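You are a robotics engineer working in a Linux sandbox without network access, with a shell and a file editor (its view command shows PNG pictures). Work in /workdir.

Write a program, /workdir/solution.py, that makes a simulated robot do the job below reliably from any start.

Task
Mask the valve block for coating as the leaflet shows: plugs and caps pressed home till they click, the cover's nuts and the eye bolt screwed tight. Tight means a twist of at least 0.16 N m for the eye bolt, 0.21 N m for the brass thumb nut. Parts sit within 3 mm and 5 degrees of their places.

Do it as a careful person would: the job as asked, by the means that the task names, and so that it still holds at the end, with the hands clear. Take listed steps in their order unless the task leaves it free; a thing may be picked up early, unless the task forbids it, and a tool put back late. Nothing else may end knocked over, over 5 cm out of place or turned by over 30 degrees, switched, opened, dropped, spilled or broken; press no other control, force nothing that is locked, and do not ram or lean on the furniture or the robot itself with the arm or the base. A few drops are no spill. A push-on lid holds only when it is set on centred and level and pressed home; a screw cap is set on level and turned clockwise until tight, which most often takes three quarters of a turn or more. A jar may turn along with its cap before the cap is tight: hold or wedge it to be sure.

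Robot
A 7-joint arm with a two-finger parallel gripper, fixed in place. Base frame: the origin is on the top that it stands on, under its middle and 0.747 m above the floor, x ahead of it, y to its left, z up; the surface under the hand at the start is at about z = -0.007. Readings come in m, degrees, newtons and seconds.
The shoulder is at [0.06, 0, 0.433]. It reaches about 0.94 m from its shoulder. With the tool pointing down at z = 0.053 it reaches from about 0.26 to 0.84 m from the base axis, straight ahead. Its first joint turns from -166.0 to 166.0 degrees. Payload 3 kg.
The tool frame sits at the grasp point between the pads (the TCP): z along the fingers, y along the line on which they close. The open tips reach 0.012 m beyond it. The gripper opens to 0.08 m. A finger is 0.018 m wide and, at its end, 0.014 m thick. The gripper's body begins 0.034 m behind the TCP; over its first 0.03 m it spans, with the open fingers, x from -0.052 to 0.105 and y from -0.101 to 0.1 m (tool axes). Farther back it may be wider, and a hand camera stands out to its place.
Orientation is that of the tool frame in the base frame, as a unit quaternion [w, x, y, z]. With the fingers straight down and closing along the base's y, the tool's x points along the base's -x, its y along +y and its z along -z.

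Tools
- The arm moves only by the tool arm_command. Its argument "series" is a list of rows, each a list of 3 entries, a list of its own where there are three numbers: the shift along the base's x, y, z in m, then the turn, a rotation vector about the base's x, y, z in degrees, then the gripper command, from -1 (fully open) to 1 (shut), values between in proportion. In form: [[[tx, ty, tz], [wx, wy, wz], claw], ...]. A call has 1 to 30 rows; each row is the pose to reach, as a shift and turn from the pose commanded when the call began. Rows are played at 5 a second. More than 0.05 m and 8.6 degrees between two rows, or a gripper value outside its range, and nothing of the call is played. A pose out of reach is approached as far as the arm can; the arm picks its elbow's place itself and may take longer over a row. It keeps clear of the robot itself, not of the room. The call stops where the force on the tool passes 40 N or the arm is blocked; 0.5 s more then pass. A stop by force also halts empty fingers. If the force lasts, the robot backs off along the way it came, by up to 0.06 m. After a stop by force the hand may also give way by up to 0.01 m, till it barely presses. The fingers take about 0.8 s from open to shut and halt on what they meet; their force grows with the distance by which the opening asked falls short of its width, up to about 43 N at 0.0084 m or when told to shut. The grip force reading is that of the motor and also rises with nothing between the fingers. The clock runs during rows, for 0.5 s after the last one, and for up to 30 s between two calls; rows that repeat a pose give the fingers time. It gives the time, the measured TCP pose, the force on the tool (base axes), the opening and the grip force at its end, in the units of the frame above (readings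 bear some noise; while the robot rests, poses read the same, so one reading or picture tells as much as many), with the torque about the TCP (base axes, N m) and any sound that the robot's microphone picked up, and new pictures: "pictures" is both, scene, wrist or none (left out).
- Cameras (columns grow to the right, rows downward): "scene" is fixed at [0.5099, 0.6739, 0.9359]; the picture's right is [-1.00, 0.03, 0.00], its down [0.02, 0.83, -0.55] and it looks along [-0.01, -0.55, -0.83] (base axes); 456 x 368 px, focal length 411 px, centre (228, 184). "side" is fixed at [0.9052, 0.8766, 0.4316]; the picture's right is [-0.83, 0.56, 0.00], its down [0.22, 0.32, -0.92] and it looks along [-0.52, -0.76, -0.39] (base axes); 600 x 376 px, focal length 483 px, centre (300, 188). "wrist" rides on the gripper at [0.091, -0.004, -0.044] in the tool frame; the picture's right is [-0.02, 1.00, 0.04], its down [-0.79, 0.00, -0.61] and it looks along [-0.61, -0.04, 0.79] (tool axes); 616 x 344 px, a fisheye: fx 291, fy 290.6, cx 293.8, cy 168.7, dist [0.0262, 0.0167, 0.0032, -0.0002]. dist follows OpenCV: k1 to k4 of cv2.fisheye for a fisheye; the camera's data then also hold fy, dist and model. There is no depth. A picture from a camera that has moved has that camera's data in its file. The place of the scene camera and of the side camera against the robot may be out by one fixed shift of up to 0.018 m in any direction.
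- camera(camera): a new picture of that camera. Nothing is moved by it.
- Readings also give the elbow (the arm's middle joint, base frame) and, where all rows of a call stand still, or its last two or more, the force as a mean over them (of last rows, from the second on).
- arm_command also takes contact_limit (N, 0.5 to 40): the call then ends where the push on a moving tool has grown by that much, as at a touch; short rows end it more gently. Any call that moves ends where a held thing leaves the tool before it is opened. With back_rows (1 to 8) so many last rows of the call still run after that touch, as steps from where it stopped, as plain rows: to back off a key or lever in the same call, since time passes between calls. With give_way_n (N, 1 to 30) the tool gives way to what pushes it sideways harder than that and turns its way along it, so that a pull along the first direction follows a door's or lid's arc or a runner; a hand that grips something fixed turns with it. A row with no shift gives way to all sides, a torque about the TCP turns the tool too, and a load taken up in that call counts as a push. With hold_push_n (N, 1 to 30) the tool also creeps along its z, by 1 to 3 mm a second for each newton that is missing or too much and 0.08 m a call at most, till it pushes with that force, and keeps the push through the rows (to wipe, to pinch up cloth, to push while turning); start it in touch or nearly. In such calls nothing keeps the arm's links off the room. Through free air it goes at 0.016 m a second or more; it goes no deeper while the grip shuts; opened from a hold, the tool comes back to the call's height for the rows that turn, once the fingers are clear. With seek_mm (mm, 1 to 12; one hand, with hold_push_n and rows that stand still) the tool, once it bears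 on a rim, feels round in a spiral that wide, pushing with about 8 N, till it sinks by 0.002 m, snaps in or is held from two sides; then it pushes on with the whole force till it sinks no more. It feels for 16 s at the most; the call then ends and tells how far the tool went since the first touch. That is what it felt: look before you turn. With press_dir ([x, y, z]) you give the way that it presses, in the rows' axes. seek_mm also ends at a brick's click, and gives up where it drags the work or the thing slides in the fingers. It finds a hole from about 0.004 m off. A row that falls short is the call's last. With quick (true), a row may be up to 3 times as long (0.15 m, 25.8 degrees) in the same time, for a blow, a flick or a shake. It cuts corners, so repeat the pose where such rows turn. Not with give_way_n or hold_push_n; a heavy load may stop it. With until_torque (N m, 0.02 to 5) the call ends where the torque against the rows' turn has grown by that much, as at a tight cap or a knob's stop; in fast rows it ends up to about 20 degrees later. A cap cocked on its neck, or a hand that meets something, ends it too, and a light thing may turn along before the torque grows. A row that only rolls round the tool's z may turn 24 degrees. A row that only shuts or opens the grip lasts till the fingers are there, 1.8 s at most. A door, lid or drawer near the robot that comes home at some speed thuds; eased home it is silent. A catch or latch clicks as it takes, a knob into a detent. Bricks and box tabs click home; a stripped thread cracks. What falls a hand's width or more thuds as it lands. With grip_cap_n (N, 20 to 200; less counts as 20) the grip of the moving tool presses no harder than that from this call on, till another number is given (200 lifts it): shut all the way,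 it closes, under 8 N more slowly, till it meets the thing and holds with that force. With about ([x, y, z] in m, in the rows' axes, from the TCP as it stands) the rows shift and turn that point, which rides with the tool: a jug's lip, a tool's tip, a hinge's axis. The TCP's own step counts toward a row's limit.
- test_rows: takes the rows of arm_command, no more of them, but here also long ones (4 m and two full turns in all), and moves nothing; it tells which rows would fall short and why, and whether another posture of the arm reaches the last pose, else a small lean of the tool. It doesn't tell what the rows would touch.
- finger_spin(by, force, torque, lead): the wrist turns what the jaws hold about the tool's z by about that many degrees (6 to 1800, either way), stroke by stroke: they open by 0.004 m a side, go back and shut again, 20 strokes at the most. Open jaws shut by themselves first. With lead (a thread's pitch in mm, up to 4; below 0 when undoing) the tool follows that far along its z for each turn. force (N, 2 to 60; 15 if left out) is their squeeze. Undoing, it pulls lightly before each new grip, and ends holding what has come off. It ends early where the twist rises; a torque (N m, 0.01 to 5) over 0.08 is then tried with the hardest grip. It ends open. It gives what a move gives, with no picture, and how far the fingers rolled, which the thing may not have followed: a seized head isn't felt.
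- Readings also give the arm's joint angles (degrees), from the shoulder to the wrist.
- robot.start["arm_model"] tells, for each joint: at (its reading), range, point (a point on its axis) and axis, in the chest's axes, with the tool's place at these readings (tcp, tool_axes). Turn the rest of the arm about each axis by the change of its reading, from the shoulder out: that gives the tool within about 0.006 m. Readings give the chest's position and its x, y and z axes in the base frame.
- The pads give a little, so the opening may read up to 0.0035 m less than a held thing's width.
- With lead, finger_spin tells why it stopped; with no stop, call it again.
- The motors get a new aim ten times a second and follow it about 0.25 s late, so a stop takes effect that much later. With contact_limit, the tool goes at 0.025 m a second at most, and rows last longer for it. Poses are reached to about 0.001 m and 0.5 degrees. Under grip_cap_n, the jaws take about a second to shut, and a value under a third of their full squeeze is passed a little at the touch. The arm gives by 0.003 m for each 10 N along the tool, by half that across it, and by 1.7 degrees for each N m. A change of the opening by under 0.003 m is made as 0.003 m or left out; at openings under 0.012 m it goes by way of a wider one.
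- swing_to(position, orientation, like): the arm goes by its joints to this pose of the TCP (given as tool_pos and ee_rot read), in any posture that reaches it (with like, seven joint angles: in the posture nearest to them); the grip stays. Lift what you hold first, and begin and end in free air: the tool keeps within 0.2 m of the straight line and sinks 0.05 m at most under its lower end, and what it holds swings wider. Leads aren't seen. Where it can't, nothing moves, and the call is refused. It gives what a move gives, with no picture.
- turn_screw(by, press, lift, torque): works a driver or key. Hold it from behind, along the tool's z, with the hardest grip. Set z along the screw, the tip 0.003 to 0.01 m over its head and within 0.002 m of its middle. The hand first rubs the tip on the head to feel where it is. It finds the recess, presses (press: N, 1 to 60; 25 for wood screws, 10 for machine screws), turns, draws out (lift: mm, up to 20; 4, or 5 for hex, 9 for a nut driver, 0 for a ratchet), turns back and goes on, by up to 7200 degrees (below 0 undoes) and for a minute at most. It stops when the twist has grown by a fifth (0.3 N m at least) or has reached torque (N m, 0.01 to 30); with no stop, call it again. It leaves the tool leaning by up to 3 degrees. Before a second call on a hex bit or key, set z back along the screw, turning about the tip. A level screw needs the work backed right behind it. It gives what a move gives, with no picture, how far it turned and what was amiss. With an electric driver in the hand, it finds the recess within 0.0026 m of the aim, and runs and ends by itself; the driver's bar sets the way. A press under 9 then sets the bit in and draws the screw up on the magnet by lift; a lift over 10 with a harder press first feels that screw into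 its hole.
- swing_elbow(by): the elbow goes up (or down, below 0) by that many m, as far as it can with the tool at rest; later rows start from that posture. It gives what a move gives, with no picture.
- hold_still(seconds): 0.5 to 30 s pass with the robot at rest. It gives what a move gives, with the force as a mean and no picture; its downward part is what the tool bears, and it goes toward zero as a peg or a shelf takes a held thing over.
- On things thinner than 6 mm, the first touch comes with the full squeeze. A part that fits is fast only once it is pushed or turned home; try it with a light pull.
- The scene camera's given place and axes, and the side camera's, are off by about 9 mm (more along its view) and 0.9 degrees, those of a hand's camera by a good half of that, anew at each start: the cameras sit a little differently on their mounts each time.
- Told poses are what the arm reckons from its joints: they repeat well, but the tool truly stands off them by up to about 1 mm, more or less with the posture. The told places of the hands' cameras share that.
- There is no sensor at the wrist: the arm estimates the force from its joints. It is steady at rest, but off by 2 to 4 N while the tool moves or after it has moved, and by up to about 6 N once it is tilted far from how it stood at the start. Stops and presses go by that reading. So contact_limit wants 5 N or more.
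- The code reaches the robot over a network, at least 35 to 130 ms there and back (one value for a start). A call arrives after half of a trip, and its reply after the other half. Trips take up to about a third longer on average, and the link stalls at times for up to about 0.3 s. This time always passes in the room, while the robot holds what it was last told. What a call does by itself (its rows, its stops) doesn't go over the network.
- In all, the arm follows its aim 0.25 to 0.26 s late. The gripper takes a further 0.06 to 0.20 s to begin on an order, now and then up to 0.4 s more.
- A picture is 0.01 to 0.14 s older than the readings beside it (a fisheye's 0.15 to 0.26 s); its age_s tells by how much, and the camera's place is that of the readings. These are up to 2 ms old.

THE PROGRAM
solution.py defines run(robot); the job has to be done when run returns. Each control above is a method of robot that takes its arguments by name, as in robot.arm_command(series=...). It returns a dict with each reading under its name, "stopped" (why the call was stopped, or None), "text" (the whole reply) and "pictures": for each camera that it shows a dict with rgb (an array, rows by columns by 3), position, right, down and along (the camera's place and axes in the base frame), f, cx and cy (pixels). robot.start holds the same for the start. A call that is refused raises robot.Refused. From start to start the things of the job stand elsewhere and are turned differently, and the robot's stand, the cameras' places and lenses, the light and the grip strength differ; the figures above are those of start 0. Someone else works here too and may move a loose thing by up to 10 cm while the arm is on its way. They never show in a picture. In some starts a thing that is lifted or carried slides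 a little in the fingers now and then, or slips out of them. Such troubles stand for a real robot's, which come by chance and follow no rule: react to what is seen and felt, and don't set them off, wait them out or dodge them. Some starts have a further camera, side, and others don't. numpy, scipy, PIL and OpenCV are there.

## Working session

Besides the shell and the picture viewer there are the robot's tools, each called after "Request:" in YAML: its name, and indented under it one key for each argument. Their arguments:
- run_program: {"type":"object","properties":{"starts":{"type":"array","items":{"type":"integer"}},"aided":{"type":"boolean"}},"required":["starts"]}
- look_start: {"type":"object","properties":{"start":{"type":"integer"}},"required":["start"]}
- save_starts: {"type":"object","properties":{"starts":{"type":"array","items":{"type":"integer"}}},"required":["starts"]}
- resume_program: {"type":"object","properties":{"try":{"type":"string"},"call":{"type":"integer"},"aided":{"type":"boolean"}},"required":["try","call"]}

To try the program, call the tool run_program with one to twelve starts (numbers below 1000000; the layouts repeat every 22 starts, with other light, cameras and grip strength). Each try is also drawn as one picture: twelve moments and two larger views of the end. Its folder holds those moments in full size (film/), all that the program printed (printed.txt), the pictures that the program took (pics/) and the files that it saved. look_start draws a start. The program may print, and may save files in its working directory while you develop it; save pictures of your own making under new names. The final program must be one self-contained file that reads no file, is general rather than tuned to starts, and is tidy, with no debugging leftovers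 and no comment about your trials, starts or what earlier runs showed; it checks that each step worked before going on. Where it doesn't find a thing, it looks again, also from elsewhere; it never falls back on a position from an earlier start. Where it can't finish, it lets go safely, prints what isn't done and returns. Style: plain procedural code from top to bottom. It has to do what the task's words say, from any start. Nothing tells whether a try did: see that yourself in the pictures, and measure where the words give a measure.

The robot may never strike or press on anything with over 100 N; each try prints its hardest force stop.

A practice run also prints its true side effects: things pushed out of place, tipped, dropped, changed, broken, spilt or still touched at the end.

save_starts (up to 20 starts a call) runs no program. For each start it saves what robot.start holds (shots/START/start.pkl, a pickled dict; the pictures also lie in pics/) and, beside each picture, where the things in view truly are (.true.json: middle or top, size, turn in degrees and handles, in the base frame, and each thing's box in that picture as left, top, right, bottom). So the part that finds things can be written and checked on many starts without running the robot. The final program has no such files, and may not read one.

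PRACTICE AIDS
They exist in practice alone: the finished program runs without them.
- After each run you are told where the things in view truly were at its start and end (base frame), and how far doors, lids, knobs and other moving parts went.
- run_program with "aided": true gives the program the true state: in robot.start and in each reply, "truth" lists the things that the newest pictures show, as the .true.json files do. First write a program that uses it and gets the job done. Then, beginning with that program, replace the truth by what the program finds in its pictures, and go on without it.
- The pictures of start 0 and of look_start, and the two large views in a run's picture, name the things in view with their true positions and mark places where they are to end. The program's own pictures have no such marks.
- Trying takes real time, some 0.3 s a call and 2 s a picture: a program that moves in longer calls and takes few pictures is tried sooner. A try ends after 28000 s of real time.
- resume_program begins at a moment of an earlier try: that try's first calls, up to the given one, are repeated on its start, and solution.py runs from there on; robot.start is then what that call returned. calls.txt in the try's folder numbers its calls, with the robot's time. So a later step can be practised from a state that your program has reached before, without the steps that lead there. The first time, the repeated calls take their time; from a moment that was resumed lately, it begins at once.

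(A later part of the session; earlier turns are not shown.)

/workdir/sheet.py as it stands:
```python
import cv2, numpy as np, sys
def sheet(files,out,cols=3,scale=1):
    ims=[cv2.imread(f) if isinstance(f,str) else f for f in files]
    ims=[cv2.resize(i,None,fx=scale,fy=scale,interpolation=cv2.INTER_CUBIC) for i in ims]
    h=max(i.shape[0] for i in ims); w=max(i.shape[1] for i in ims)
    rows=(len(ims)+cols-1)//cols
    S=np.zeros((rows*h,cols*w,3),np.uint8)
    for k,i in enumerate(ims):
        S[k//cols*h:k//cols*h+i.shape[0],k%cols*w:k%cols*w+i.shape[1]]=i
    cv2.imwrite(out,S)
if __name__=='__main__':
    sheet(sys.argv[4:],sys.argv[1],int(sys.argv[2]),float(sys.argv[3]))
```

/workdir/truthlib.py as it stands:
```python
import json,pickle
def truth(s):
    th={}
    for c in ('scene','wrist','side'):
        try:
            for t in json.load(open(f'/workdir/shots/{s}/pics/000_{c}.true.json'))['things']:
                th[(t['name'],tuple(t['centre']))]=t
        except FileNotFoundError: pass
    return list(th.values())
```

```bash
cd /workdir && cat src/l_find.py src/n_fasten.py src/o_main.py
```

```text
# ---------------------------------------------------------------- finding a part

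def is_good_fit(kind, score):
    return score > {'eye bolt': 0.55, 'nut': 0.62}.get(kind, 0.75)


def likeliest(job, views, kinds, near):
    """The best fit among the given kinds, with some favour for a kind's usual tilt: (overlap, pose, kind)."""
    fits = [(score, T, kind) for kind in kinds for score, T in fit_resting(job, views, kind, near)]
    return max(fits, key=lambda fit: fit[0] + 0.03 * (abs(tilt_of(fit[1]) - KINDS[fit[2]].tilts[0]) < 1))


def mouth_darkness(job, view, T, end):
    """How much darker than its rim the middle of a cap's end is."""
    light = [sample(view.log, project(view, to_base(T, job.size * circle(radius) + UP * end)))[:, :2].mean(-1)
             for radius in (0.002, 0.0055)]
    return np.median(light[1]) - np.median(light[0])


def with_mouth_found(job, view, T):
    """A cap's pose, turned end for end if the view shows that its mouth is at the other end."""
    top = height_of(job, 'cap')
    top_is_seen = to_local(T, view.T[:3, 3])[2] > top / 2
    mouth_is_seen = mouth_darkness(job, view, T, top * top_is_seen) > 0.15
    return T @ pose(turn('y', 180), UP * top) if top_is_seen == mouth_is_seen else T


def by_its_holes(job, view, kind, T):
    """The pose of an upright nut or cover, refined by the holes in its top; None where none is seen."""
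    radius, places = (0.0045, (-0.0347, 0.0347)) if kind == 'cover' else (0.0037, (0,))
    expected = [to_base(T, (0, job.size * y, height_of(job, kind))) for y in places]
    pairs = [(at, measure_hole(view, at, job.size * radius, 0.004)) for at in expected]
    pairs = np.array([pair for pair in pairs if pair[1] is not None])
    if len(pairs) == 0:
        return None
    before, after = pairs.mean(0)
    yaw = np.diff([bearing(line) for line in pairs[-1] - pairs[0]])[0]
    return pose(turn('z', yaw), after) @ pose(at=-before) @ T


def has_holes_up(kind, T):
    return kind in ('nut', 'cover') and tilt_of(T) < 20


def inspect(job, part):
    """Looks closely at a part, from above and then from one end, to learn what it is and how it lies.
    Where that has failed twice, as with parts that touch, a rough pose has to do."""
    part.T = part.seat = None
    if part.spread > 10:
        extend_room(job, part.at)
    views = [look_at(job, part.at, 0.2 if part.kind == 'cover' else 0.15)]
    update_parts(job, views[0])
    kinds, leeway = [kind for kind in KINDS if look_alike(kind, part.kind)], 0
    if part.misses > 1 and part.trust > 2:
        kinds, leeway = [job.seats[0].kind], 0.3
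    score, T, kind = likeliest(job, views, kinds, part.at)
    if is_good_fit(kind, score + 0.05) and kind != 'cover' and not (kind == 'eye bolt' and on_block(job, part.at)):
        along = unit(T[:3, 2] * [1, 1, 0] + 0.01 * part.at)
        at = middle_of(job, kind, T)
        views.append(look_at(job, at, 0.13, [UP + 1.2 * along, UP - 1.2 * along]))
        score, T, kind = likeliest(job, views, kinds, at)
    if not is_good_fit(kind, score + leeway):
        raise Trouble(f'no {part.kind} is to be made out where one was seen')
    if kind == 'cap':
        T = with_mouth_found(job, views[-1], T)
    refined = by_its_holes(job, views[0], kind, T) if has_holes_up(kind, T) else None
    part.kind, part.T, part.is_rough = kind, T if refined is None else refined, not is_good_fit(kind, score)
    part.at, part.trust, part.misses = middle_of(job, kind, part.T), 4, 0
    part.seat = first(seat for seat in job.seats if np.allclose(seat_pose(job, seat)[:, 3], T[:, 3]))
    extend_room(job, part.at)
    if part not in job.parts:
        job.parts.append(part)


def made_out(job, part):
    """Whether a close look shows how a part lies."""
    try:
        inspect(job, part)
    except Trouble:
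        part.misses += 1
    return part.T is not None


def candidates(job, kind):
    """The parts not yet fitted that may be of a kind, the most promising first."""
    parts = [part for part in job.parts if not is_fitted(job, part)
             and (part.kind == kind or (part.T is None and look_alike(part.kind, kind)))]
    return sorted(parts, key=lambda part: (part.misses // 2, not on_block(job, part.at), not part.seat,
                                           part.misses + part.failures, part.trust < 2, length(part.at - job.middle)))


def search(job, kind):
    """Looks over the bench until a further part of a kind turns up."""
    known = candidates(job, kind)
    x, y, _ = to_local(job.block, job.tool[:3, 3])
    places = [(x, y, UP, 0.3), (x, y)] + sorted(
        [(a, b) for a in (-0.3, -0.1, 0.1, 0.3, 0.5) for b in (-0.25, -0.05, 0.12)],
        key=lambda place: np.hypot(place[0] - x, place[1] - y))
    for place in places:
        try:
            update_parts(job, overview(job, *place))
        except Trouble:
            continue
        if any(part not in known for part in candidates(job, kind)):
            return


def find_part(job, kind):
    """A part of a kind that stands in an open seat, or else a loose one, inspected."""
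    for searches in range(4):
        if searches:
            for part in job.parts:
                part.T = part.T if part.seat else None
            search(job, kind)
        for _ in range(12):
            part = first(part for part in candidates(job, kind) if part.misses < 2 + searches)
            if part is None:
                break
            if ((part.seat and kind in TIGHT) or made_out(job, part)) and part.kind == kind:
                return part
    raise Trouble(f'no {kind} is to be found that can be fitted')


# ---------------------------------------------------------------- pressing and screwing home

THREAD_PITCH = 0.00125


def check_standing(job, view, part):
    """Makes sure that a view shows the part's colour where its head should be."""
    crop = part_crop(job, view, part.kind, part.at)
    head = silhouette(crop, shape(job, part.kind)[-1:], part.T) > 0
    if np.sum(crop.votes[head] > 0) < 0.6 * np.sum(crop.free[head]):
        part.seat = None
        raise Trouble(f'the {part.kind} is not seen to stand in its place')


def home_pose(job, part):
    return shifted(part.T, UP * (job.block[2, 3] + job.size * ORDER[part.kind][1] - part.T[2, 3]))


def press_home(job, part):
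    """Presses on a plug or cap with the shut fingers, harder each time, till it clicks."""
    top = to_base(home_pose(job, part), UP * height_of(job, part.kind))
    heading, pitch = (v.ravel() for v in np.meshgrid(np.arange(0, 360, 15.0), [0, -15, 15, -30]))
    R = tool_turn(heading, pitch)
    tips = np.c_[0.009 * np.sign(pitch), 0 * pitch, 0 * pitch + TIP]
    way = first(from_overhead(job, part, pose(R, top - np.einsum('nij,nj->ni', R, tips)), 0, np.abs(pitch) / 5))
    if way is None:
        raise Trouble(f'the hand cannot get over the {part.kind}')
    travel(job, way.above, way.q)
    set_fingers(job, 0)
    if job.opening > 0.004:
        job.held, part.seat = part, None
        raise Trouble(f'the {part.kind} has come away on a finger')
    check_standing(job, look(job), part)
    for force in (20, 28, 35):
        if job.clicked:
            break
        approach(job, shifted(way.T, UP * 0.005))
        sink(job, shifted(way.T, -UP * 0.01), force, 0.001)
        rise(job)
    if not job.clicked:
        raise Trouble(f'the {part.kind} does not click home')


def roll(job, way, angle, sinking, **options):
    """Rolls the upright tool clockwise by an angle; gives the reason if it was stopped."""
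    start, count = bearing(job.aim[:, 0]), int(abs(angle) / 23) + 1
    rows = [[[0, 0, float(-share * sinking)], [0, 0, float(-share * angle)], job.claw]
            for share in np.arange(1, count + 1) / count]
    aim = pose(turn('z', -angle) @ job.aim[:3, :3], job.aim[:3, 3] - UP * sinking)
    stopped = call(job, 'arm_command', aim, series=rows, **options)['stopped']
    way.rolled += angle / 2 + wrapped(start - bearing(job.aim[:, 0]) - angle / 2)
    return stopped


def room_to_roll(job, part, way, sense):
    """How far the things around let the open hand roll from a grip, clockwise (1) or back (-1)."""
    solids = obstacles(job, part)
    for angle in range(5, 365, 5):
        if hand_clearance(job, way.T @ pose(turn('z', sense * angle)), way.opening, solids) < 0.0025:
            return angle - 5
    return np.inf


def free_roll(job, way, q, sense):
    """How much farther the hand can roll in a posture, clockwise (1) or back (-1).
    All joints share in a roll, so the elbow needs room to swing sideways."""
    most = max(min(way.room[sense] - sense * way.rolled, abs(job.limits[6, max(sense, 0)] - q[6]) - 15), 0)
    for angle in range(0, int(most), 10):
        before, q = q, q - sense * 0.01 * np.linalg.pinv(jacobian(q))[:, 5]
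        if swivel_clearance(job, q) < min(swivel_clearance(job, before), 0.003):
            return angle
    return most


def way_to_screw(job, part):
    """The upright grip on a nut or the eye bolt that allows the longest strokes."""
    is_nut, home = part.kind == 'nut', home_pose(job, part)
    spins = range(0, 360, 20) if is_nut else (90, 270)
    grips = [shifted(home @ grasp(job, part.kind, 0, spin), UP * (0.002 if is_nut else 0.008)) for spin in spins]
    ways = list(islice(from_overhead(job, part, grips, grip_width(job, part.kind) + 0.009), 6))
    for way in ways:
        way.rolled, way.room = 0, {sense: room_to_roll(job, part, way, sense) for sense in (1, -1)}
        way.sweep = sum(free_roll(job, way, way.q, sense) for sense in (1, -1))
    way = max(ways, key=lambda other: min(other.sweep, 230) - other.cost, default=None)
    if way is None or way.sweep < (40 if is_nut else 125):
        raise Trouble(f'the hand has no room to turn the {part.kind}')
    return way


def wind_back(job, part, way, needed):
    """Centres the open hand and, if it cannot roll on by the angle needed, rolls it back.
    For the eye bolt it goes back by half a turn, so that the fingers meet the ring's faces again."""
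    centred = way.T @ pose(turn('z', way.rolled))
    if not np.allclose(job.aim[:2], centred[:2], atol=1e-5):
        move(job, centred, 0.004)
    if free_roll(job, way, job.q, 1) < needed:
        back = min(free_roll(job, way, job.q, -1), 300 if part.kind == 'nut' else 180)
        if roll(job, way, -back, (job.aim - way.T)[2, 3]):
            raise Trouble(f'the hand met something beside the {part.kind}')


def stroke(job, part, way, angle):
    """Turns a part clockwise in one grip, by up to an angle, or till the twist is well over that of a
    tight one. Gives the reason if it was stopped, and the opening before and after."""
    is_nut = part.kind == 'nut'
    wind_back(job, part, way, way.sweep / 2 if is_nut else max(way.sweep / 2 - 90, 10))
    start, ahead = way.rolled, min(free_roll(job, way, job.q, 1), angle)
    before = set_fingers(job, 0, 200 if is_nut else 20)['opening']
    if before < 0.004:
        part.seat = None
    if part.seat is None or ahead < 5:
        raise Trouble(f'the fingers get no hold to turn the {part.kind}')
    stopped = roll(job, way, ahead, THREAD_PITCH * ahead / 360, until_torque=(3 if is_nut else 2) * TIGHT[part.kind])
    after = job.opening
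    set_fingers(job, way.opening)
    part.turned += way.rolled - start
    part.T = part.T @ pose(turn('z', start - way.rolled))
    return stopped, before, after


def wind(job, part, way, angle):
    """Turns a nut by an angle, stroke by stroke, or till a stroke is stopped."""
    goal, stopped = part.turned + angle, None
    while part.turned < goal - 5 and not stopped:
        stopped = stroke(job, part, way, max(goal - part.turned, 45))[0]


def try_twist(job, part, way):
    """Tries a nut with the twist at which it counts as tight; gives the reason if the fingers were stopped."""
    wind_back(job, part, way, 35)
    start = bearing(job.aim[:, 0])
    reply = call(job, 'finger_spin', by=35, force=60, torque=TIGHT[part.kind], lead=1000 * THREAD_PITCH)
    job.aim = job.tool
    way.rolled += wrapped(start - bearing(job.aim[:, 0]))
    set_fingers(job, way.opening)
    return str(reply['stopped'])


def tighten_nut(job, part, way):
    """Runs a nut down till it has twice borne the twist. The brisk stroke in between, in which the fingers
    slip over it, draws it tighter. A nut that stands fast may stop a try by force, which counts half."""
    wind(job, part, way, 5.7 * 360 - part.turned)
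    proofs = 0
    for _ in range(12):
        wind(job, part, way, 120)
        stopped = try_twist(job, part, way)
        proofs += ('torque' in stopped) + ('force' in stopped) / 2
        if proofs > 1:
            return True
    return False


def tighten_eye_bolt(job, part, way):
    """Turns the eye bolt till the twist ends a stroke, and its ring stands so fast that it pries the fingers apart."""
    thickness, angle = np.inf, 180
    for _ in range(45):
        stopped, before, after = stroke(job, part, way, angle)
        thickness = min(thickness, before, after)
        pried = after > thickness + 0.0006
        if (pried and 'torque' in str(stopped)) or after > thickness + 0.002:
            return True
        angle = 25 if pried else 180
    return False


def screw_home(job, part):
    way = way_to_screw(job, part)
    travel(job, way.above, way.q)
    set_fingers(job, way.opening)
    if part.kind == 'nut' and not part.turned:
        check_standing(job, look(job), part)
    approach(job, way.T)
    tight = tighten_nut(job, part, way) if part.kind == 'nut' else tighten_eye_bolt(job, part, way)
    rise(job)
    if not tight:
        raise Trouble(f'the {part.kind} does not come tight')
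    if part.turned < 4 * 360:
        raise Trouble(f'the {part.kind} binds before it is down')


# ---------------------------------------------------------------- the job

def difficulty(job, part, seat):
    return min([cost for _, cost in fitting_grasps(job, part, part.T, seat)], default=np.inf)


def bring_to_seat(job, part):
    """Sets a part into the open seat that is hardest to get at, if need be by way of the easiest."""
    seats = [seat for seat in job.seats if seat.kind == part.kind]
    costs = [difficulty(job, part, seat) for seat in seats]
    if min(costs) == np.inf:
        raise Trouble(f'the hand cannot get at the place of the {part.kind}')
    stages = [seats[np.argmax(costs)]]
    if max(costs) == np.inf:
        stages = [seats[np.argmin(costs)]] + (stages if tilt_of(part.T) > 20 else [])
    if part.kind == 'eye bolt' and tilt_of(part.T) > 20 and difficulty(job, part, PARKING) < np.inf:
        stages.insert(0, PARKING)
    for seat in stages:
        take_for(job, part, seat)
        set_in(job, seat)
    part.failures = part.turned = 0


def fasten(job, part):
    if part.kind in TIGHT:
        screw_home(job, part)
    elif part.kind != 'cover':
        press_home(job, part)
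    part.T, job.clicked = home_pose(job, part), False
    job.filled.add(part.seat.hole)
    job.seats.remove(part.seat)


def free_the_hand(job):
    """Gets the hand clear and empty, looks where a part may have fallen, and how things stand on the block."""
    carried, (x, y, _) = job.held, to_local(job.block, job.tool[:3, 3])
    for _ in range(3):
        try:
            rise(job, max(job.block[2, 3] + 0.07 - job.tool[2, 3], 0.002))
            if job.held and job.opening < 0.004:
                job.parts.remove(job.held)
                job.held = None
            if job.held:
                lay_down(job)
            if carried:
                update_parts(job, overview(job, x, y, UP, 0.3))
            return check_block(job)
        except Trouble as trouble:
            print(f'While freeing the hand: {trouble}.')
            job.failed_postures.append(job.goal)
            carried = None
    raise Trouble('the hand cannot be freed')


def fit_next(job):
    """Fits one more part, of the kind that is next in the order."""
    kind = job.seats[0].kind
    for _ in range(14):
        part = find_part(job, kind)
        try:
            if not part.seat or (part.failures > 1 and not part.turned):
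                bring_to_seat(job, part)
            return fasten(job, part)
        except Trouble as trouble:
            print(f'Trying again, since {trouble}.')
            part.failures += 1
            job.failed_postures.append(job.goal)
            free_the_hand(job)
    raise Trouble(f'no try with a {kind} has worked')


def do_the_job(job):
    try:
        survey(job)
    except Trouble as trouble:
        print(f'Looking over the bench again, since {trouble}.')
        job.failed_postures.append(job.goal)
        survey(job)
    for _ in range(2):
        if room_to_work(job, job.block) < 0.013:
            draw_block(job, lambda block: room_to_work(job, block))
    fit_next(job)
    while job.seats:
        free_the_hand(job)
        fit_next(job)
    put_block_back(job)


def run(robot):
    job = new_job(robot)
    try:
        do_the_job(job)
    except (Trouble, GiveUp) as trouble:
        print(f'Stopped, since {trouble}. Not fitted: {", ".join(seat.kind for seat in job.seats) or "nothing"}.')
    job.deadline = np.inf
    try:
        if job.held:
            lay_down(job)
        elif job.squeeze > 1.5:
            set_fingers(job, job.opening + 0.009)
        rise(job)
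    except (Trouble, GiveUp) as trouble:
        print(f'The hand stays where it is, since {trouble}.')
```

```bash
cd /workdir && cat devlib.py && cat V.py W.py && cat runs/079_start280/printed.txt | head -30 && tail -60 runs/079_start280/calls.txt | cut -c1-170 | head -5; wc -l runs/079_start280/calls.txt; ls runs/079_start280/pics | grep png | tail -90 | tr '\n' ' '
```

```text
import glob,pickle,sys,time,os,json
import numpy as np, cv2
from sheet import sheet
from truthlib import truth
np.set_printoptions(precision=4,suppress=True,linewidth=200)
_src=''.join(open(f).read() for f in sorted(glob.glob(os.environ.get('SRC','/workdir/src')+'/*.py')))
open('/tmp/allsrc.py','w').write(_src)
exec(compile(_src,'/tmp/allsrc.py','exec'))
def rpose(r): return pose(Rotation.from_quat(r['ee_rot'],scalar_first=True).as_matrix(),r['tool_pos'])
def lookout(s):
    st,log=pickle.load(open(glob.glob(f'/workdir/runs/00[5-7]_start{s}/log.pkl')[0],'rb'))
    vs=[]
    for r,p in log:
        v=make_view(p); blank_hand(v,inverse(rpose(r))@v.told,.08,25); vs.append(v)
    return vs
def show(log): return np.clip(np.exp(log)-8,0,255).astype(np.uint8)[...,::-1].copy()
def gray(a,lo,hi): return cv2.cvtColor(np.clip((a-lo)/(hi-lo)*255,0,255).astype(np.uint8),cv2.COLOR_GRAY2BGR)
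def pic(f):
    p=json.load(open(f.replace('.png','.json'))); p['rgb']=cv2.imread(f)[...,::-1]
    for k in('position','right','down','along','dist'):
        if k in p:p[k]=np.array(p[k])
    return make_view(p)
def drawbox(im,v,b,col=(0,255,0)):
    import itertools
    C=np.array(list(itertools.product((-1,1),repeat=3)))
    for a in C:
        for c in C:
            if (a!=c).sum()==1:
                P=to_base(b.T,np.linspace(a,c,8)*b.half); cv2.polylines(im,[np.round(project(v,P)*8).astype(np.int32)],False,col,1,cv2.LINE_AA,3)
def bgr(v): return np.clip(v.rgb,0,255).astype(np.uint8)[...,::-1].copy()
def fat(d):
    v=Record(**d); v.rgb=v.rgb.astype(np.float32); v.log=np.log(cv2.GaussianBlur(v.rgb,(0,0),.6)+8); v.free=v.free.astype(np.float32); return v
def loadrun(d):
    job,views,close=pickle.load(open(d+'/log.pkl','rb'))
    return job,[fat(v) for v in views],[(p,fat(a),fat(b)) for p,a,b in close]
def overlay(j,v,kind,T,at,votes=True):
    c=part_crop(j,v,kind,at); im=bgr(c); im=np.uint8(np.clip(im*min(2.,110/(np.median(im.max(-1))+1)),0,255))
    if votes: cv2.drawContours(im,cv2.findContours(np.uint8(c.votes>0),1,1)[0],-1,(255,0,255),1)
    if T is not None:
        cv2.drawContours(im,cv2.findContours(silhouette(c,shape(j,kind),T),1,1)[0],-1,(255,255,255),1)
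        cv2.circle(im,tuple(project(c,T[:3,3]).astype(int).tolist()),2,(0,255,255),-1)
    return im
NAMES={'red':'red','blu':'blue','gre':'green','yel':'cap','bra':'nut','eye':'eye bolt','fla':'cover'}
def text(im,t,y=14): cv2.putText(im,t,(3,y),0,.45,(255,255,255),1); return im
class Unp(pickle.Unpickler):
    def find_class(s,m,n): return Record if n in('Record','SimpleNamespace') else super().find_class(m,n)
def ck(p): return Unp(open('/workdir/runs/'+p,'rb')).load()
def job_at(run,call):
    ns=sorted(int(f.split('_')[-1][:-4]) for f in glob.glob(f'/workdir/runs/{run}/ck_*.pkl'))
    n=max([n for n in ns if n<=call] or ns[:1]); return ck(f'{run}/ck_{n}.pkl')[0]
def view_at(run,call,j=None,opening=.03):
    """first picture taken at or after this call"""
    calls=[int(l.split()[0].rstrip(':.')) for l in open(f'/workdir/runs/{run}/calls.txt') if 'camera' in l]
    fs=sorted((f for f in glob.glob(f'/workdir/runs/{run}/pics/*_wrist.png') if not os.path.basename(f).startswith('000')),key=lambda f:int(os.path.basename(f).split('_')[0]))
    assert len(fs)==len(calls),(len(fs),len(calls))
    k=next(i for i,c in enumerate(calls) if c>=call); v=pic(fs[k]); v.call=calls[k]
    if j: v.T=v.told@j.camera_fix; blank_hand(v,j.mount@j.camera_fix,opening,5)
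    return v
def tile(ims,n,out='v/a.png',scale=1):
    ims=[cv2.resize(i,None,fx=scale,fy=scale,interpolation=cv2.INTER_AREA) for i in ims]
    while len(ims)%n: ims.append(ims[0]*0)
    cv2.imwrite('/workdir/'+out,np.vstack([np.hstack(ims[i:i+n]) for i in range(0,len(ims),n)]))
# V.py run:call ...  -> v/a.png
from devlib import *
ims=[]
for a in sys.argv[1:]:
    if ':' in a: run,a=a.split(':')
    v=view_at(run,int(a)); ims.append(text(bgr(v),f'{run} {v.call}'))
tile(ims,min(len(ims),2 if len(ims)<5 else 3),scale=1 if len(ims)<5 else .75)
# W.py run x y z from to [reach] : close-ups of a place in all pictures that show it
from devlib import *
run=sys.argv[1]; a=np.array([float(x) for x in sys.argv[2:5]]); lo,hi=map(int,sys.argv[5:7]); reach=float((sys.argv[7:]+[.07])[0])
calls=[int(l.split()[0]) for l in open(f'runs/{run}/calls.txt') if 'camera' in l]
ims=[]
for c in calls:
    if not lo<=c<=hi: continue
    v=view_at(run,c); p=project(v,a)
    if 30<p[0]<590 and 5<p[1]<330 and angle_between(v.T[:3,2],a-v.T[:3,3])<60 and angle_between(v.T[:3,3]-a,UP)<70:
        k=close_up(v,a,reach,80); im=np.uint8(np.clip(bgr(k)*1.3,0,255))
        ims.append(text(im,f'{c} d{length(v.T[:3,3]-a):.2f}'))
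print(len(ims)); tile(ims[:40],8)
Trying again, since the cap is not to be seen between the fingers.
Trying again, since the cap is not to be seen between the fingers.
Trying again, since a swing ended short: the held thing left the tool; the commanded pose is now the measured one.
Trying again, since the cap is not seen to stand in its place.
Stopped, since no cap is to be found that can be fitted. Not fitted: cap, cover, nut, nut, eye bolt.
1111 1689.5 s camera
1112 1691.8 s swing_to
1113 1692.8 s hold_still
1114 1692.9 s camera
1115 1694.7 s swing_to
1170 runs/079_start280/calls.txt
382_wrist.png 386_wrist.png 403_wrist.png 411_wrist.png 416_wrist.png 420_wrist.png 426_wrist.png 440_wrist.png 444_wrist.png 450_wrist.png 466_wrist.png 474_wrist.png 477_wrist.png 480_wrist.png 484_wrist.png 488_wrist.png 492_wrist.png 504_wrist.png 509_wrist.png 513_wrist.png 525_wrist.png 529_wrist.png 534_wrist.png 560_wrist.png 564_wrist.png 572_wrist.png 583_wrist.png 586_wrist.png 590_wrist.png 595_wrist.png 611_wrist.png 614_wrist.png 619_wrist.png 633_wrist.png 637_wrist.png 641_wrist.png 659_wrist.png 663_wrist.png 670_wrist.png 678_wrist.png 681_wrist.png 685_wrist.png 689_wrist.png 694_wrist.png 698_wrist.png 701_wrist.png 704_wrist.png 708_wrist.png 719_wrist.png 723_wrist.png 727_wrist.png 740_wrist.png 744_wrist.png 748_wrist.png 756_wrist.png 760_wrist.png 769_wrist.png 773_wrist.png 776_wrist.png 779_wrist.png 783_wrist.png 797_wrist.png 800_wrist.png 804_wrist.png 818_wrist.png 822_wrist.png 826_wrist.png 856_wrist.png 861_wrist.png 870_wrist.png 873_wrist.png 876_wrist.png 880_wrist.png 884_wrist.png 899_wrist.png 902_wrist.png 905_wrist.png 909_wrist.png 913_wrist.png 922_wrist.png 926_wrist.png 933_wrist.png 940_wrist.png 943_wrist.png 947_wrist.png 951_wrist.png 981_wrist.png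 985_wrist.png 992_wrist.png 997_wrist.png 
```

```bash
cd /workdir && cat src/lz_draw.py src/j_survey.py
```

```text
# ---------------------------------------------------------------- sliding the block and the holder

PUSH_GAP = 0.004


def stand_gap(job, block, places):
    """How far places in the block's frame are from under the robot's stand."""
    return plate_gap(to_base(block, job.size * np.array(places)))


def room_to_work(job, block):
    """The room, up to 0.022 m, that the stand leaves the hand as it turns over the studs or holds the cover."""
    return min(stand_gap(job, block, STUD_PLACES) - 0.04, stand_gap(job, block, (-0.2, 0, 0)), 0.022)


def displacement(job, block):
    """How far the block is from its first place, as a share of what is allowed."""
    change = inverse(job.first_block) @ block
    return max(length(change[:3, 3]) / 0.05, abs(bearing(change[:, 0])) / 30)


def block_holds(job):
    """Yields where the TCP can take the block along and in which direction, both in the block's frame,
    and whether it grips there. It grips a bare stud, or pushes on a side of the block or the fastened cover."""
    for seat in job.seats:
        if seat.kind in ('cap', 'nut') and all(part.seat is not seat for part in job.parts):
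            for direction in circle(1, 24):
                yield job.size * np.r_[seat.at[:2], 0.022], direction, True
    for outward in circle(1, 4):
        yield outward * (job.size * BLOCK / 2 + PUSH_GAP + 0.009) + UP * 0.005, -outward, False
    if not job.seats:
        yield np.array([job.size * FLANGE[1][0] + PUSH_GAP + 0.009, 0, 0.02]), np.array([-1, 0, 0]), False


def block_moves(job, merit):
    """Yields the ways to slide the block that raise its merit."""
    skin = to_local(job.block, box_skin(block_body(job), 0.04))
    loose = np.reshape([part.at for part in job.parts if not on_block(job, part.at)], (-1, 3))
    for (at, direction, grips), far in product(block_holds(job), np.arange(0.01, 0.125, 0.01)):
        lever, by = at * [1, 1, 0], far * direction
        R = turn_by(np.degrees(np.cross(lever, by)) / (lever @ lever + (BLOCK[0] / 2) ** 2))
        after = job.block @ pose(R, lever + by - R @ lever)
        if all(box_distance(solid, to_base(after, skin)).min() > 0.008 for solid in (job.leaflet, job.holder)):
            jostled = np.all(np.abs(to_local(after, loose)) < job.size * BLOCK / 2 + 0.02, 1).sum()
            gain = merit(after) - merit(job.block) - 0.15 * far - 0.005 * jostled
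            if gain > 0:
                yield Record(gain=gain, at=to_base(job.block, at), grips=grips, after=after,
                             by=job.block[:3, :3] @ (by if grips else by + PUSH_GAP * direction))


def drag(job, way, by, grips):
    """Takes a large thing along over the bench, in a grip or ahead of the open fingers."""
    set_fingers(job, way.opening)
    travel(job, way.above, way.q)
    approach(job, way.T)
    set_fingers(job, 0 if grips else way.opening)
    move(job, shifted(way.T, by), 0.004)
    set_fingers(job, way.opening)
    move(job, shifted(job.tool, -0.003 * unit(by)))
    rise(job)


def nudge_holder(job, part):
    """Slides the holder a little away from a part that it towers over, once at most; gives whether it did."""
    holder, by = job.holder, 0.03 * unit((job.holder.T[:3, 3] - part.at) * [1, 1, 0])
    if job.nudged or holder.half[2] < 0.03 or box_distance(holder, part.at) > 0.09:
        return False
    top = to_base(holder.T, UP * (holder.half[2] - 0.006))
    way = first(from_overhead(job, None, pose(tool_turn(bearing(holder.T[:, 0]) + np.array([0, 180]), 0), top), 0.055))
    job.nudged = way is not None and all(box_distance(solid, box_skin(holder, 0.02) + by).min() > 0.005
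                                         for solid in (block_body(job), job.leaflet, *STAND))
    if job.nudged:
        drag(job, way, by, True)
        holder.T = shifted(holder.T, by)
    return job.nudged


def draw_block(job, merit):
    """Slides the block to where its merit, a function of its pose that counts in metres, is highest."""
    turned, pitch = (v.ravel() for v in np.meshgrid(np.arange(0, 360, 15.0), [0, -20, -40]))
    solids = STAND + [padded(job.leaflet, 0.015), job.holder]
    for plan in sorted(block_moves(job, merit), key=lambda plan: -plan.gain)[:40]:
        holds = pose(tool_turn(bearing(plan.by) + turned, pitch), plan.at)
        usable = hand_gaps(job, solids, shifted(holds, plan.by), [0.028] * len(holds)) > 0.004
        usable &= plan.grips | (turned % 180 == 0)
        costs = np.abs(wrapped(turned + 90, 180)) / 45 - pitch / 40
        way = first(from_overhead(job, None, holds[usable], 0.028, costs[usable]))
        if way:
            drag(job, way, plan.by, plan.grips)
            place_block(job, plan.after)
            return check_block(job)
    raise Trouble('the block cannot be slid to a better place')


def put_block_back(job):
    """Draws the block back towards its first place, but not so far that its parts meet the stand."""
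    def merit(block):
        return min(0.05 * (1 - displacement(job, block)), stand_gap(job, block, STUD_PLACES) - 0.016)

    for _ in range(4):
        if displacement(job, job.block) > 0.9:
            draw_block(job, merit)
    if displacement(job, job.block) > 1:
        raise Trouble('the block is not back in its place')


# ---------------------------------------------------------------- getting to know the bench

def new_job(robot):
    start = robot.start
    job = Record(robot=robot, limits=np.array(start['arm_model']['range'], float), claw=-1.0,
                 hues=dict(HUES), seats=list_seats(), filled=set(), failed_postures=[], force_stops=0,
                 held=None, in_hand=None, clicked=False, nudged=False, deadline=4200, chance=np.random.default_rng(0))
    take_readings(job, start)
    job.aim, job.goal = job.tool, job.q
    job.mount = inverse(job.tool) @ make_view(start['pictures']['wrist']).told
    scene = make_view(start['pictures']['scene'])
    job.middle = turn('z', bearing(on_level(scene, scene.centre, 0))) @ [0.45, 0, 0]
    job.room = ConvexHull([(-0.08, 0), (-0.08, 0.09), (0.06, 0), (0.06, 0.09)])
    extend_room(job, [circle(0.1) + job.middle, circle(0.05) + job.tool[:3, 3]])
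    return job


def locate_block(job):
    """Looks over the bench from high up until the block is seen."""
    best = 0.35
    for side, far in ((0, 1), (25, 1.1), (-25, 1.1), (0, 1.4), (55, 1), (-55, 1)):
        spot = turn('z', side) @ job.middle * [far, far, 1]
        score, block, size = find_block(look_at(job, spot, 0.48), spot + UP * BLOCK[2], 0.42)
        if score > best:
            best, job.block, job.size = score, block, size
        if best > 0.7:
            break
    if job.block is None:
        raise Trouble('the valve block is not to be seen')
    job.middle = to_base(job.block, (0, -0.08, 0))
    extend_room(job, to_base(job.block, circle(1) * [0.22, 0.2, 0] + [0, -0.08, 0]))


def overview(job, x, y, side=(0, 0, 1), distance=0.46):
    """A look from high up at a place on the bench, given in the block's frame."""
    spot = to_base(job.block, (x, y, -BLOCK[2]))
    spot[:2] *= max(1, 0.33 / length(spot[:2]))
    return look_at(job, spot, distance, job.block[:3, :3] @ side)


def locate_holder(job, views):
    """Finds the holder in the views, and adds further ones while it is in doubt."""
    for place in ((0.25, -0.05, (-0.3, -0.3, 1)), (0.4, -0.1, (-0.3, 0, 1)), (0, -0.2), (-0.25, -0.1)):
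        score, job.holder = find_holder(job, views)
        if score > 0.3:
            break
        views.append(overview(job, *place))


def measure_block(job, views):
    """Looks closely at the block from several sides, to fix its place and the camera's seat."""
    views = list(views)
    facing = bearing(job.block[:3, 3])
    for turned, side in ((75, (0, 0, 1)), (60, (0.4, 0.5, 1)), (0, (0.7, 0, 1)), (0, (-0.4, 0, 1)),
                         (-60, (0.4, -0.5, 1)), (-75, (0, 0, 1))):
        view = look_at(job, to_base(job.block, (0.03, 0, 0)), 0.19, turn('z', facing) @ side, facing + turned)
        view.holes, view.pixels = sight_holes(job, view, 0.008, job.block)
        views.append(view)
        calibrate(job, views)
    for view in views:
        view.holes, view.pixels = sight_holes(job, view, 0.002, job.block)
    if calibrate(job, views) > 0.6 or sum(len(view.holes) for view in views[-6:]) < 20:
        raise Trouble('the holes of the block do not fit its pattern')
    job.calibrated = True
    return views


def look_over_block(job, distance=0.21, side=UP):
    across = bearing(job.block[:, 1])
    facing = bearing(job.block[:, 3]) + wrapped(across - bearing(job.block[:, 3]), 180)
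    return look_at(job, to_base(job.block, (0.025, 0, 0)), distance, job.block[:3, :3] @ side, facing)


def set_lookout(job):
    """Notes a pose above the block and where the holes appear from it. In later looks from
    the same pose, the small errors of arm and camera drop out."""
    view = look_over_block(job)
    numbers, pixels = sight_holes(job, view, 0.002, job.block)
    job.lookout = Record(T=job.aim, q=job.q, block=job.block, places=job.size * HOLE_PLACES)
    job.lookout.places[numbers] = to_local(job.block, on_level(view, pixels, job.block[2, 3]))


def block_by_holes(job, view, guess, reach):
    """The block's pose from the empty holes in one view, or None if they are too few or disagree."""
    numbers, pixels = sight_holes(job, view, reach, guess)
    known, seen = job.lookout.places[numbers], on_level(view, pixels, guess[2, 3])
    while len(known) > 1 and np.ptp(known[:, 0]) > 0.07:
        a, b = known - known.mean(0), seen - seen.mean(0)
        R = turn('z', bearing([np.sum(a * b), np.cross(a, b)[:, 2].sum()]))
        misfits = length(a @ R.T - b)
        if misfits.max() < 0.0007:
            return pose(R, seen.mean(0) - R @ known.mean(0))
        known, seen = known[misfits < misfits.max()], seen[misfits < misfits.max()]
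    return None


def place_block(job, block):
    """Takes note of a new pose of the block, with all that is in it."""
    change, job.block = block @ inverse(job.block), block
    for part in job.parts:
        if part.seat:
            part.T, part.at = change @ part.T, to_base(change, part.at)


def check_block(job):
    """Looks whether the block or the holder has slid, and whether anything lies on the block."""
    travel(job, job.lookout.T, job.lookout.q)
    view = look(job)
    block = block_by_holes(job, view, job.block, 0.004)
    yaws = bearing(job.block[:, 0]) + np.arange(-45, 46, 3)
    for place in ((0.3,), (0.25, (0, -0.3, 1)), (0.22, (0.3, 0, 1)), (0.4,)):
        if block is None:
            view = look_over_block(job, *place)
            block = block_by_holes(job, view, find_block(view, job.block[:3, 3], 0.3, job.filled, yaws)[1], 0.008)
    if block is None:
        raise Trouble('the holes of the block are not to be seen')
    place_block(job, block)
    shown, match = holder_in_view(job, view, job.holder)
    if shown > 0.4 and match < 0.35:
        locate_holder(job, [overview(job, *place) for place in ((0.33, 0.03), (0.25, -0.15), (0.1, -0.1))])
    update_parts(job, view)
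    if length((block - job.lookout.block)[:3, 3]) > 0.02:
        set_lookout(job)


def survey(job):
    """Finds the block, the leaflet, the holder and the parts."""
    vars(job).update(camera_fix=pose(), calibrated=False, bench=-0.005, block=None, leaflet=None, holder=None, parts=[])
    locate_block(job)
    views = [overview(job, *place) for place in (
        (-0.3, -0.08), (-0.12, 0.12, (0, -0.35, 1)), (0, -0.12), (0.12, 0.12, (0, -0.35, 1)),
        (0.33, 0.03), (0.25, -0.15))]
    for view in views:
        score, block, _ = find_block(view, job.block[:3, 3], 0.2)
        same = score > 0.3 and length((block - job.block)[:3, 3]) < 0.04
        view.holes, view.pixels = sight_holes(job, view, 0.008, block) if same else ([], np.zeros((0, 2)))
    calibrate(job, views)
    for x in (-0.25, 0.25, 0):
        score, leaflet = find_leaflet(job, views)
        if score > 0.33:
            break
        views.append(overview(job, x, 0.2, (0, -0.5, 1), 0.55))
    else:
        raise Trouble('the leaflet is not to be seen')
    job.leaflet = leaflet
    locate_holder(job, views)
    views = measure_block(job, views)
    job.holder = find_holder(job, views[:-6])[1]
    learn_ground(job, views)
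    for view in views:
        blank_hand(view, job.mount @ job.camera_fix, FULL_OPENING, 8)
        update_parts(job, view)
    known = np.vstack([part.at for part in job.parts if part.trust > 1] + [box_skin(block_body(job), 1)])
    job.worktop, job.first_block = ConvexHull(known[:, :2]), job.block
    extend_room(job, known)
    set_lookout(job)
```

```bash
cd /workdir && awk '$1>=930' runs/079_start280/calls.txt | grep -n camera | awk '{print $1}' | cut -d: -f2 | tr '\n' ' '; python3 V.py 079_start280:981 985 992 997 1001 1005 1010 1015 1020
```

```text
931 936 939 942 945 948 951 954 957 960 963 966 969 972 975 979 982 985 988 991 994 997 1001 1005 1009 1013 1016 1019 1022 1025 1028 1031 1035 1038 1041 1044 1047 1050 1054 1057 1060 1064 1067 1070 1073 1077 1081 1085 1089 1092 1095 1098 1101 1104 1107 1111 1114 1117 1120 1123 1126 1130 1133 1136 1140 1143 1146 1149 1153 1157 1161 1165 1168 
```

View /workdir/v/a.png

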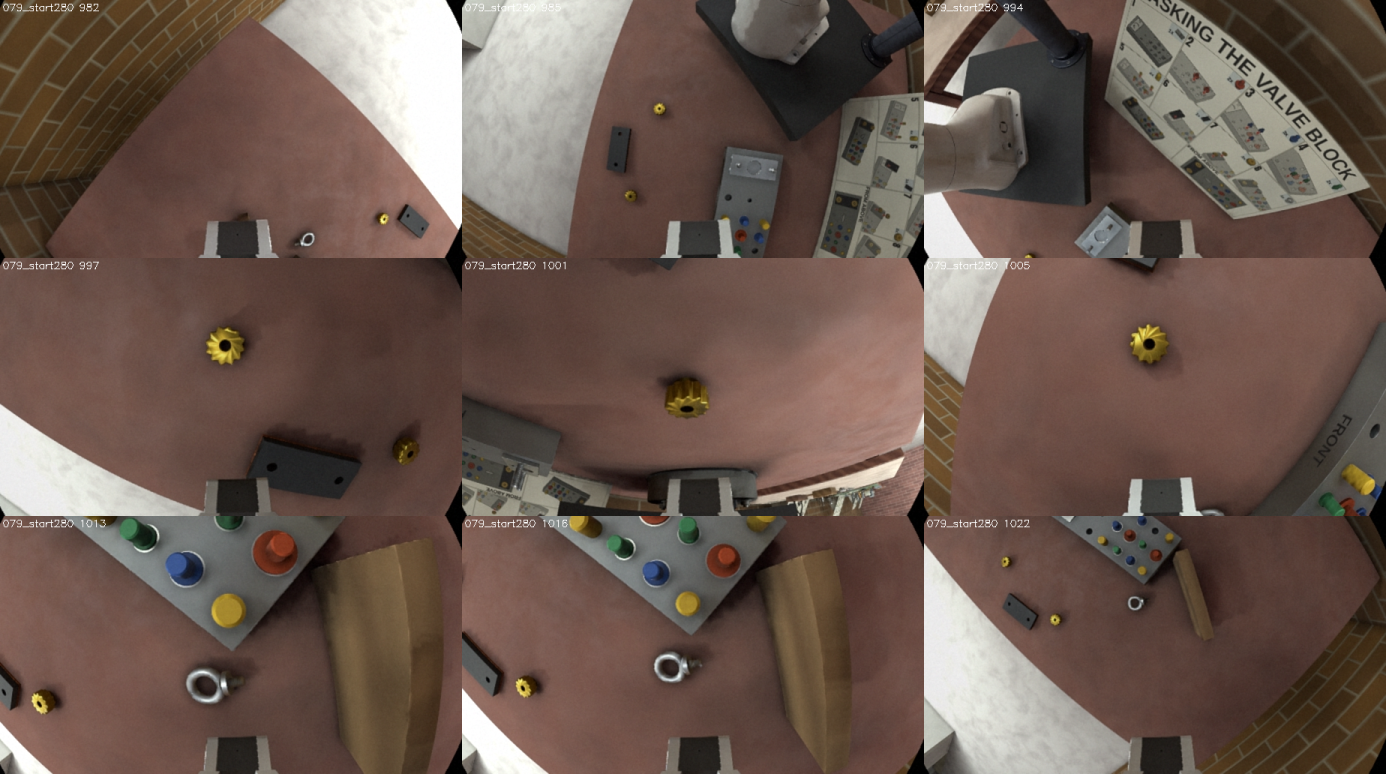

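```bash
cd /workdir && awk '$1>=835 && $1<=940' runs/079_start280/calls.txt | awk '{printf "%s:%s ", $1, $4}'; echo; python3 V.py 079_start280:858 866 870 880 895 905 915 925 931
```

```text
835:arm_command 836:arm_command 837:arm_command 838:swing_to 839:hold_still 840:camera 841:swing_to 842:hold_still 843:camera 844:swing_to 845:hold_still 846:camera 847:swing_to 848:hold_still 849:camera 850:arm_command 851:swing_to 852:hold_still 853:camera 854:arm_command 855:arm_command 856:arm_command 857:arm_command 858:swing_to 859:swing_to 860:swing_to 861:hold_still 862:camera 863:arm_command 864:arm_command 865:hold_still 866:camera 867:arm_command 868:arm_command 869:arm_command 870:swing_to 871:arm_command 872:hold_still 873:camera 874:arm_command 875:arm_command 876:arm_command 877:arm_command 878:swing_to 879:hold_still 880:camera 881:swing_to 882:hold_still 883:camera 884:swing_to 885:swing_to 886:hold_still 887:camera 888:arm_command 889:swing_to 890:hold_still 891:camera 892:arm_command 893:arm_command 894:arm_command 895:arm_command 896:arm_command 897:arm_command 898:arm_command 899:arm_command 900:arm_command 901:arm_command 902:arm_command 903:arm_command 904:arm_command 905:arm_command 906:arm_command 907:arm_command 908:arm_command 909:arm_command 910:arm_command 911:arm_command 912:arm_command 913:arm_command 914:arm_command 915:arm_command 916:arm_command 917:swing_to 918:swing_to 919:hold_still 920:camera 921:arm_command 922:arm_command 923:hold_still 924:camera 925:arm_command 926:arm_command 927:arm_command 928:swing_to 929:arm_command 930:hold_still 931:camera 932:arm_command 933:swing_to 934:swing_to 935:hold_still 936:camera 937:swing_to 938:hold_still 939:camera 940:swing_to 
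```

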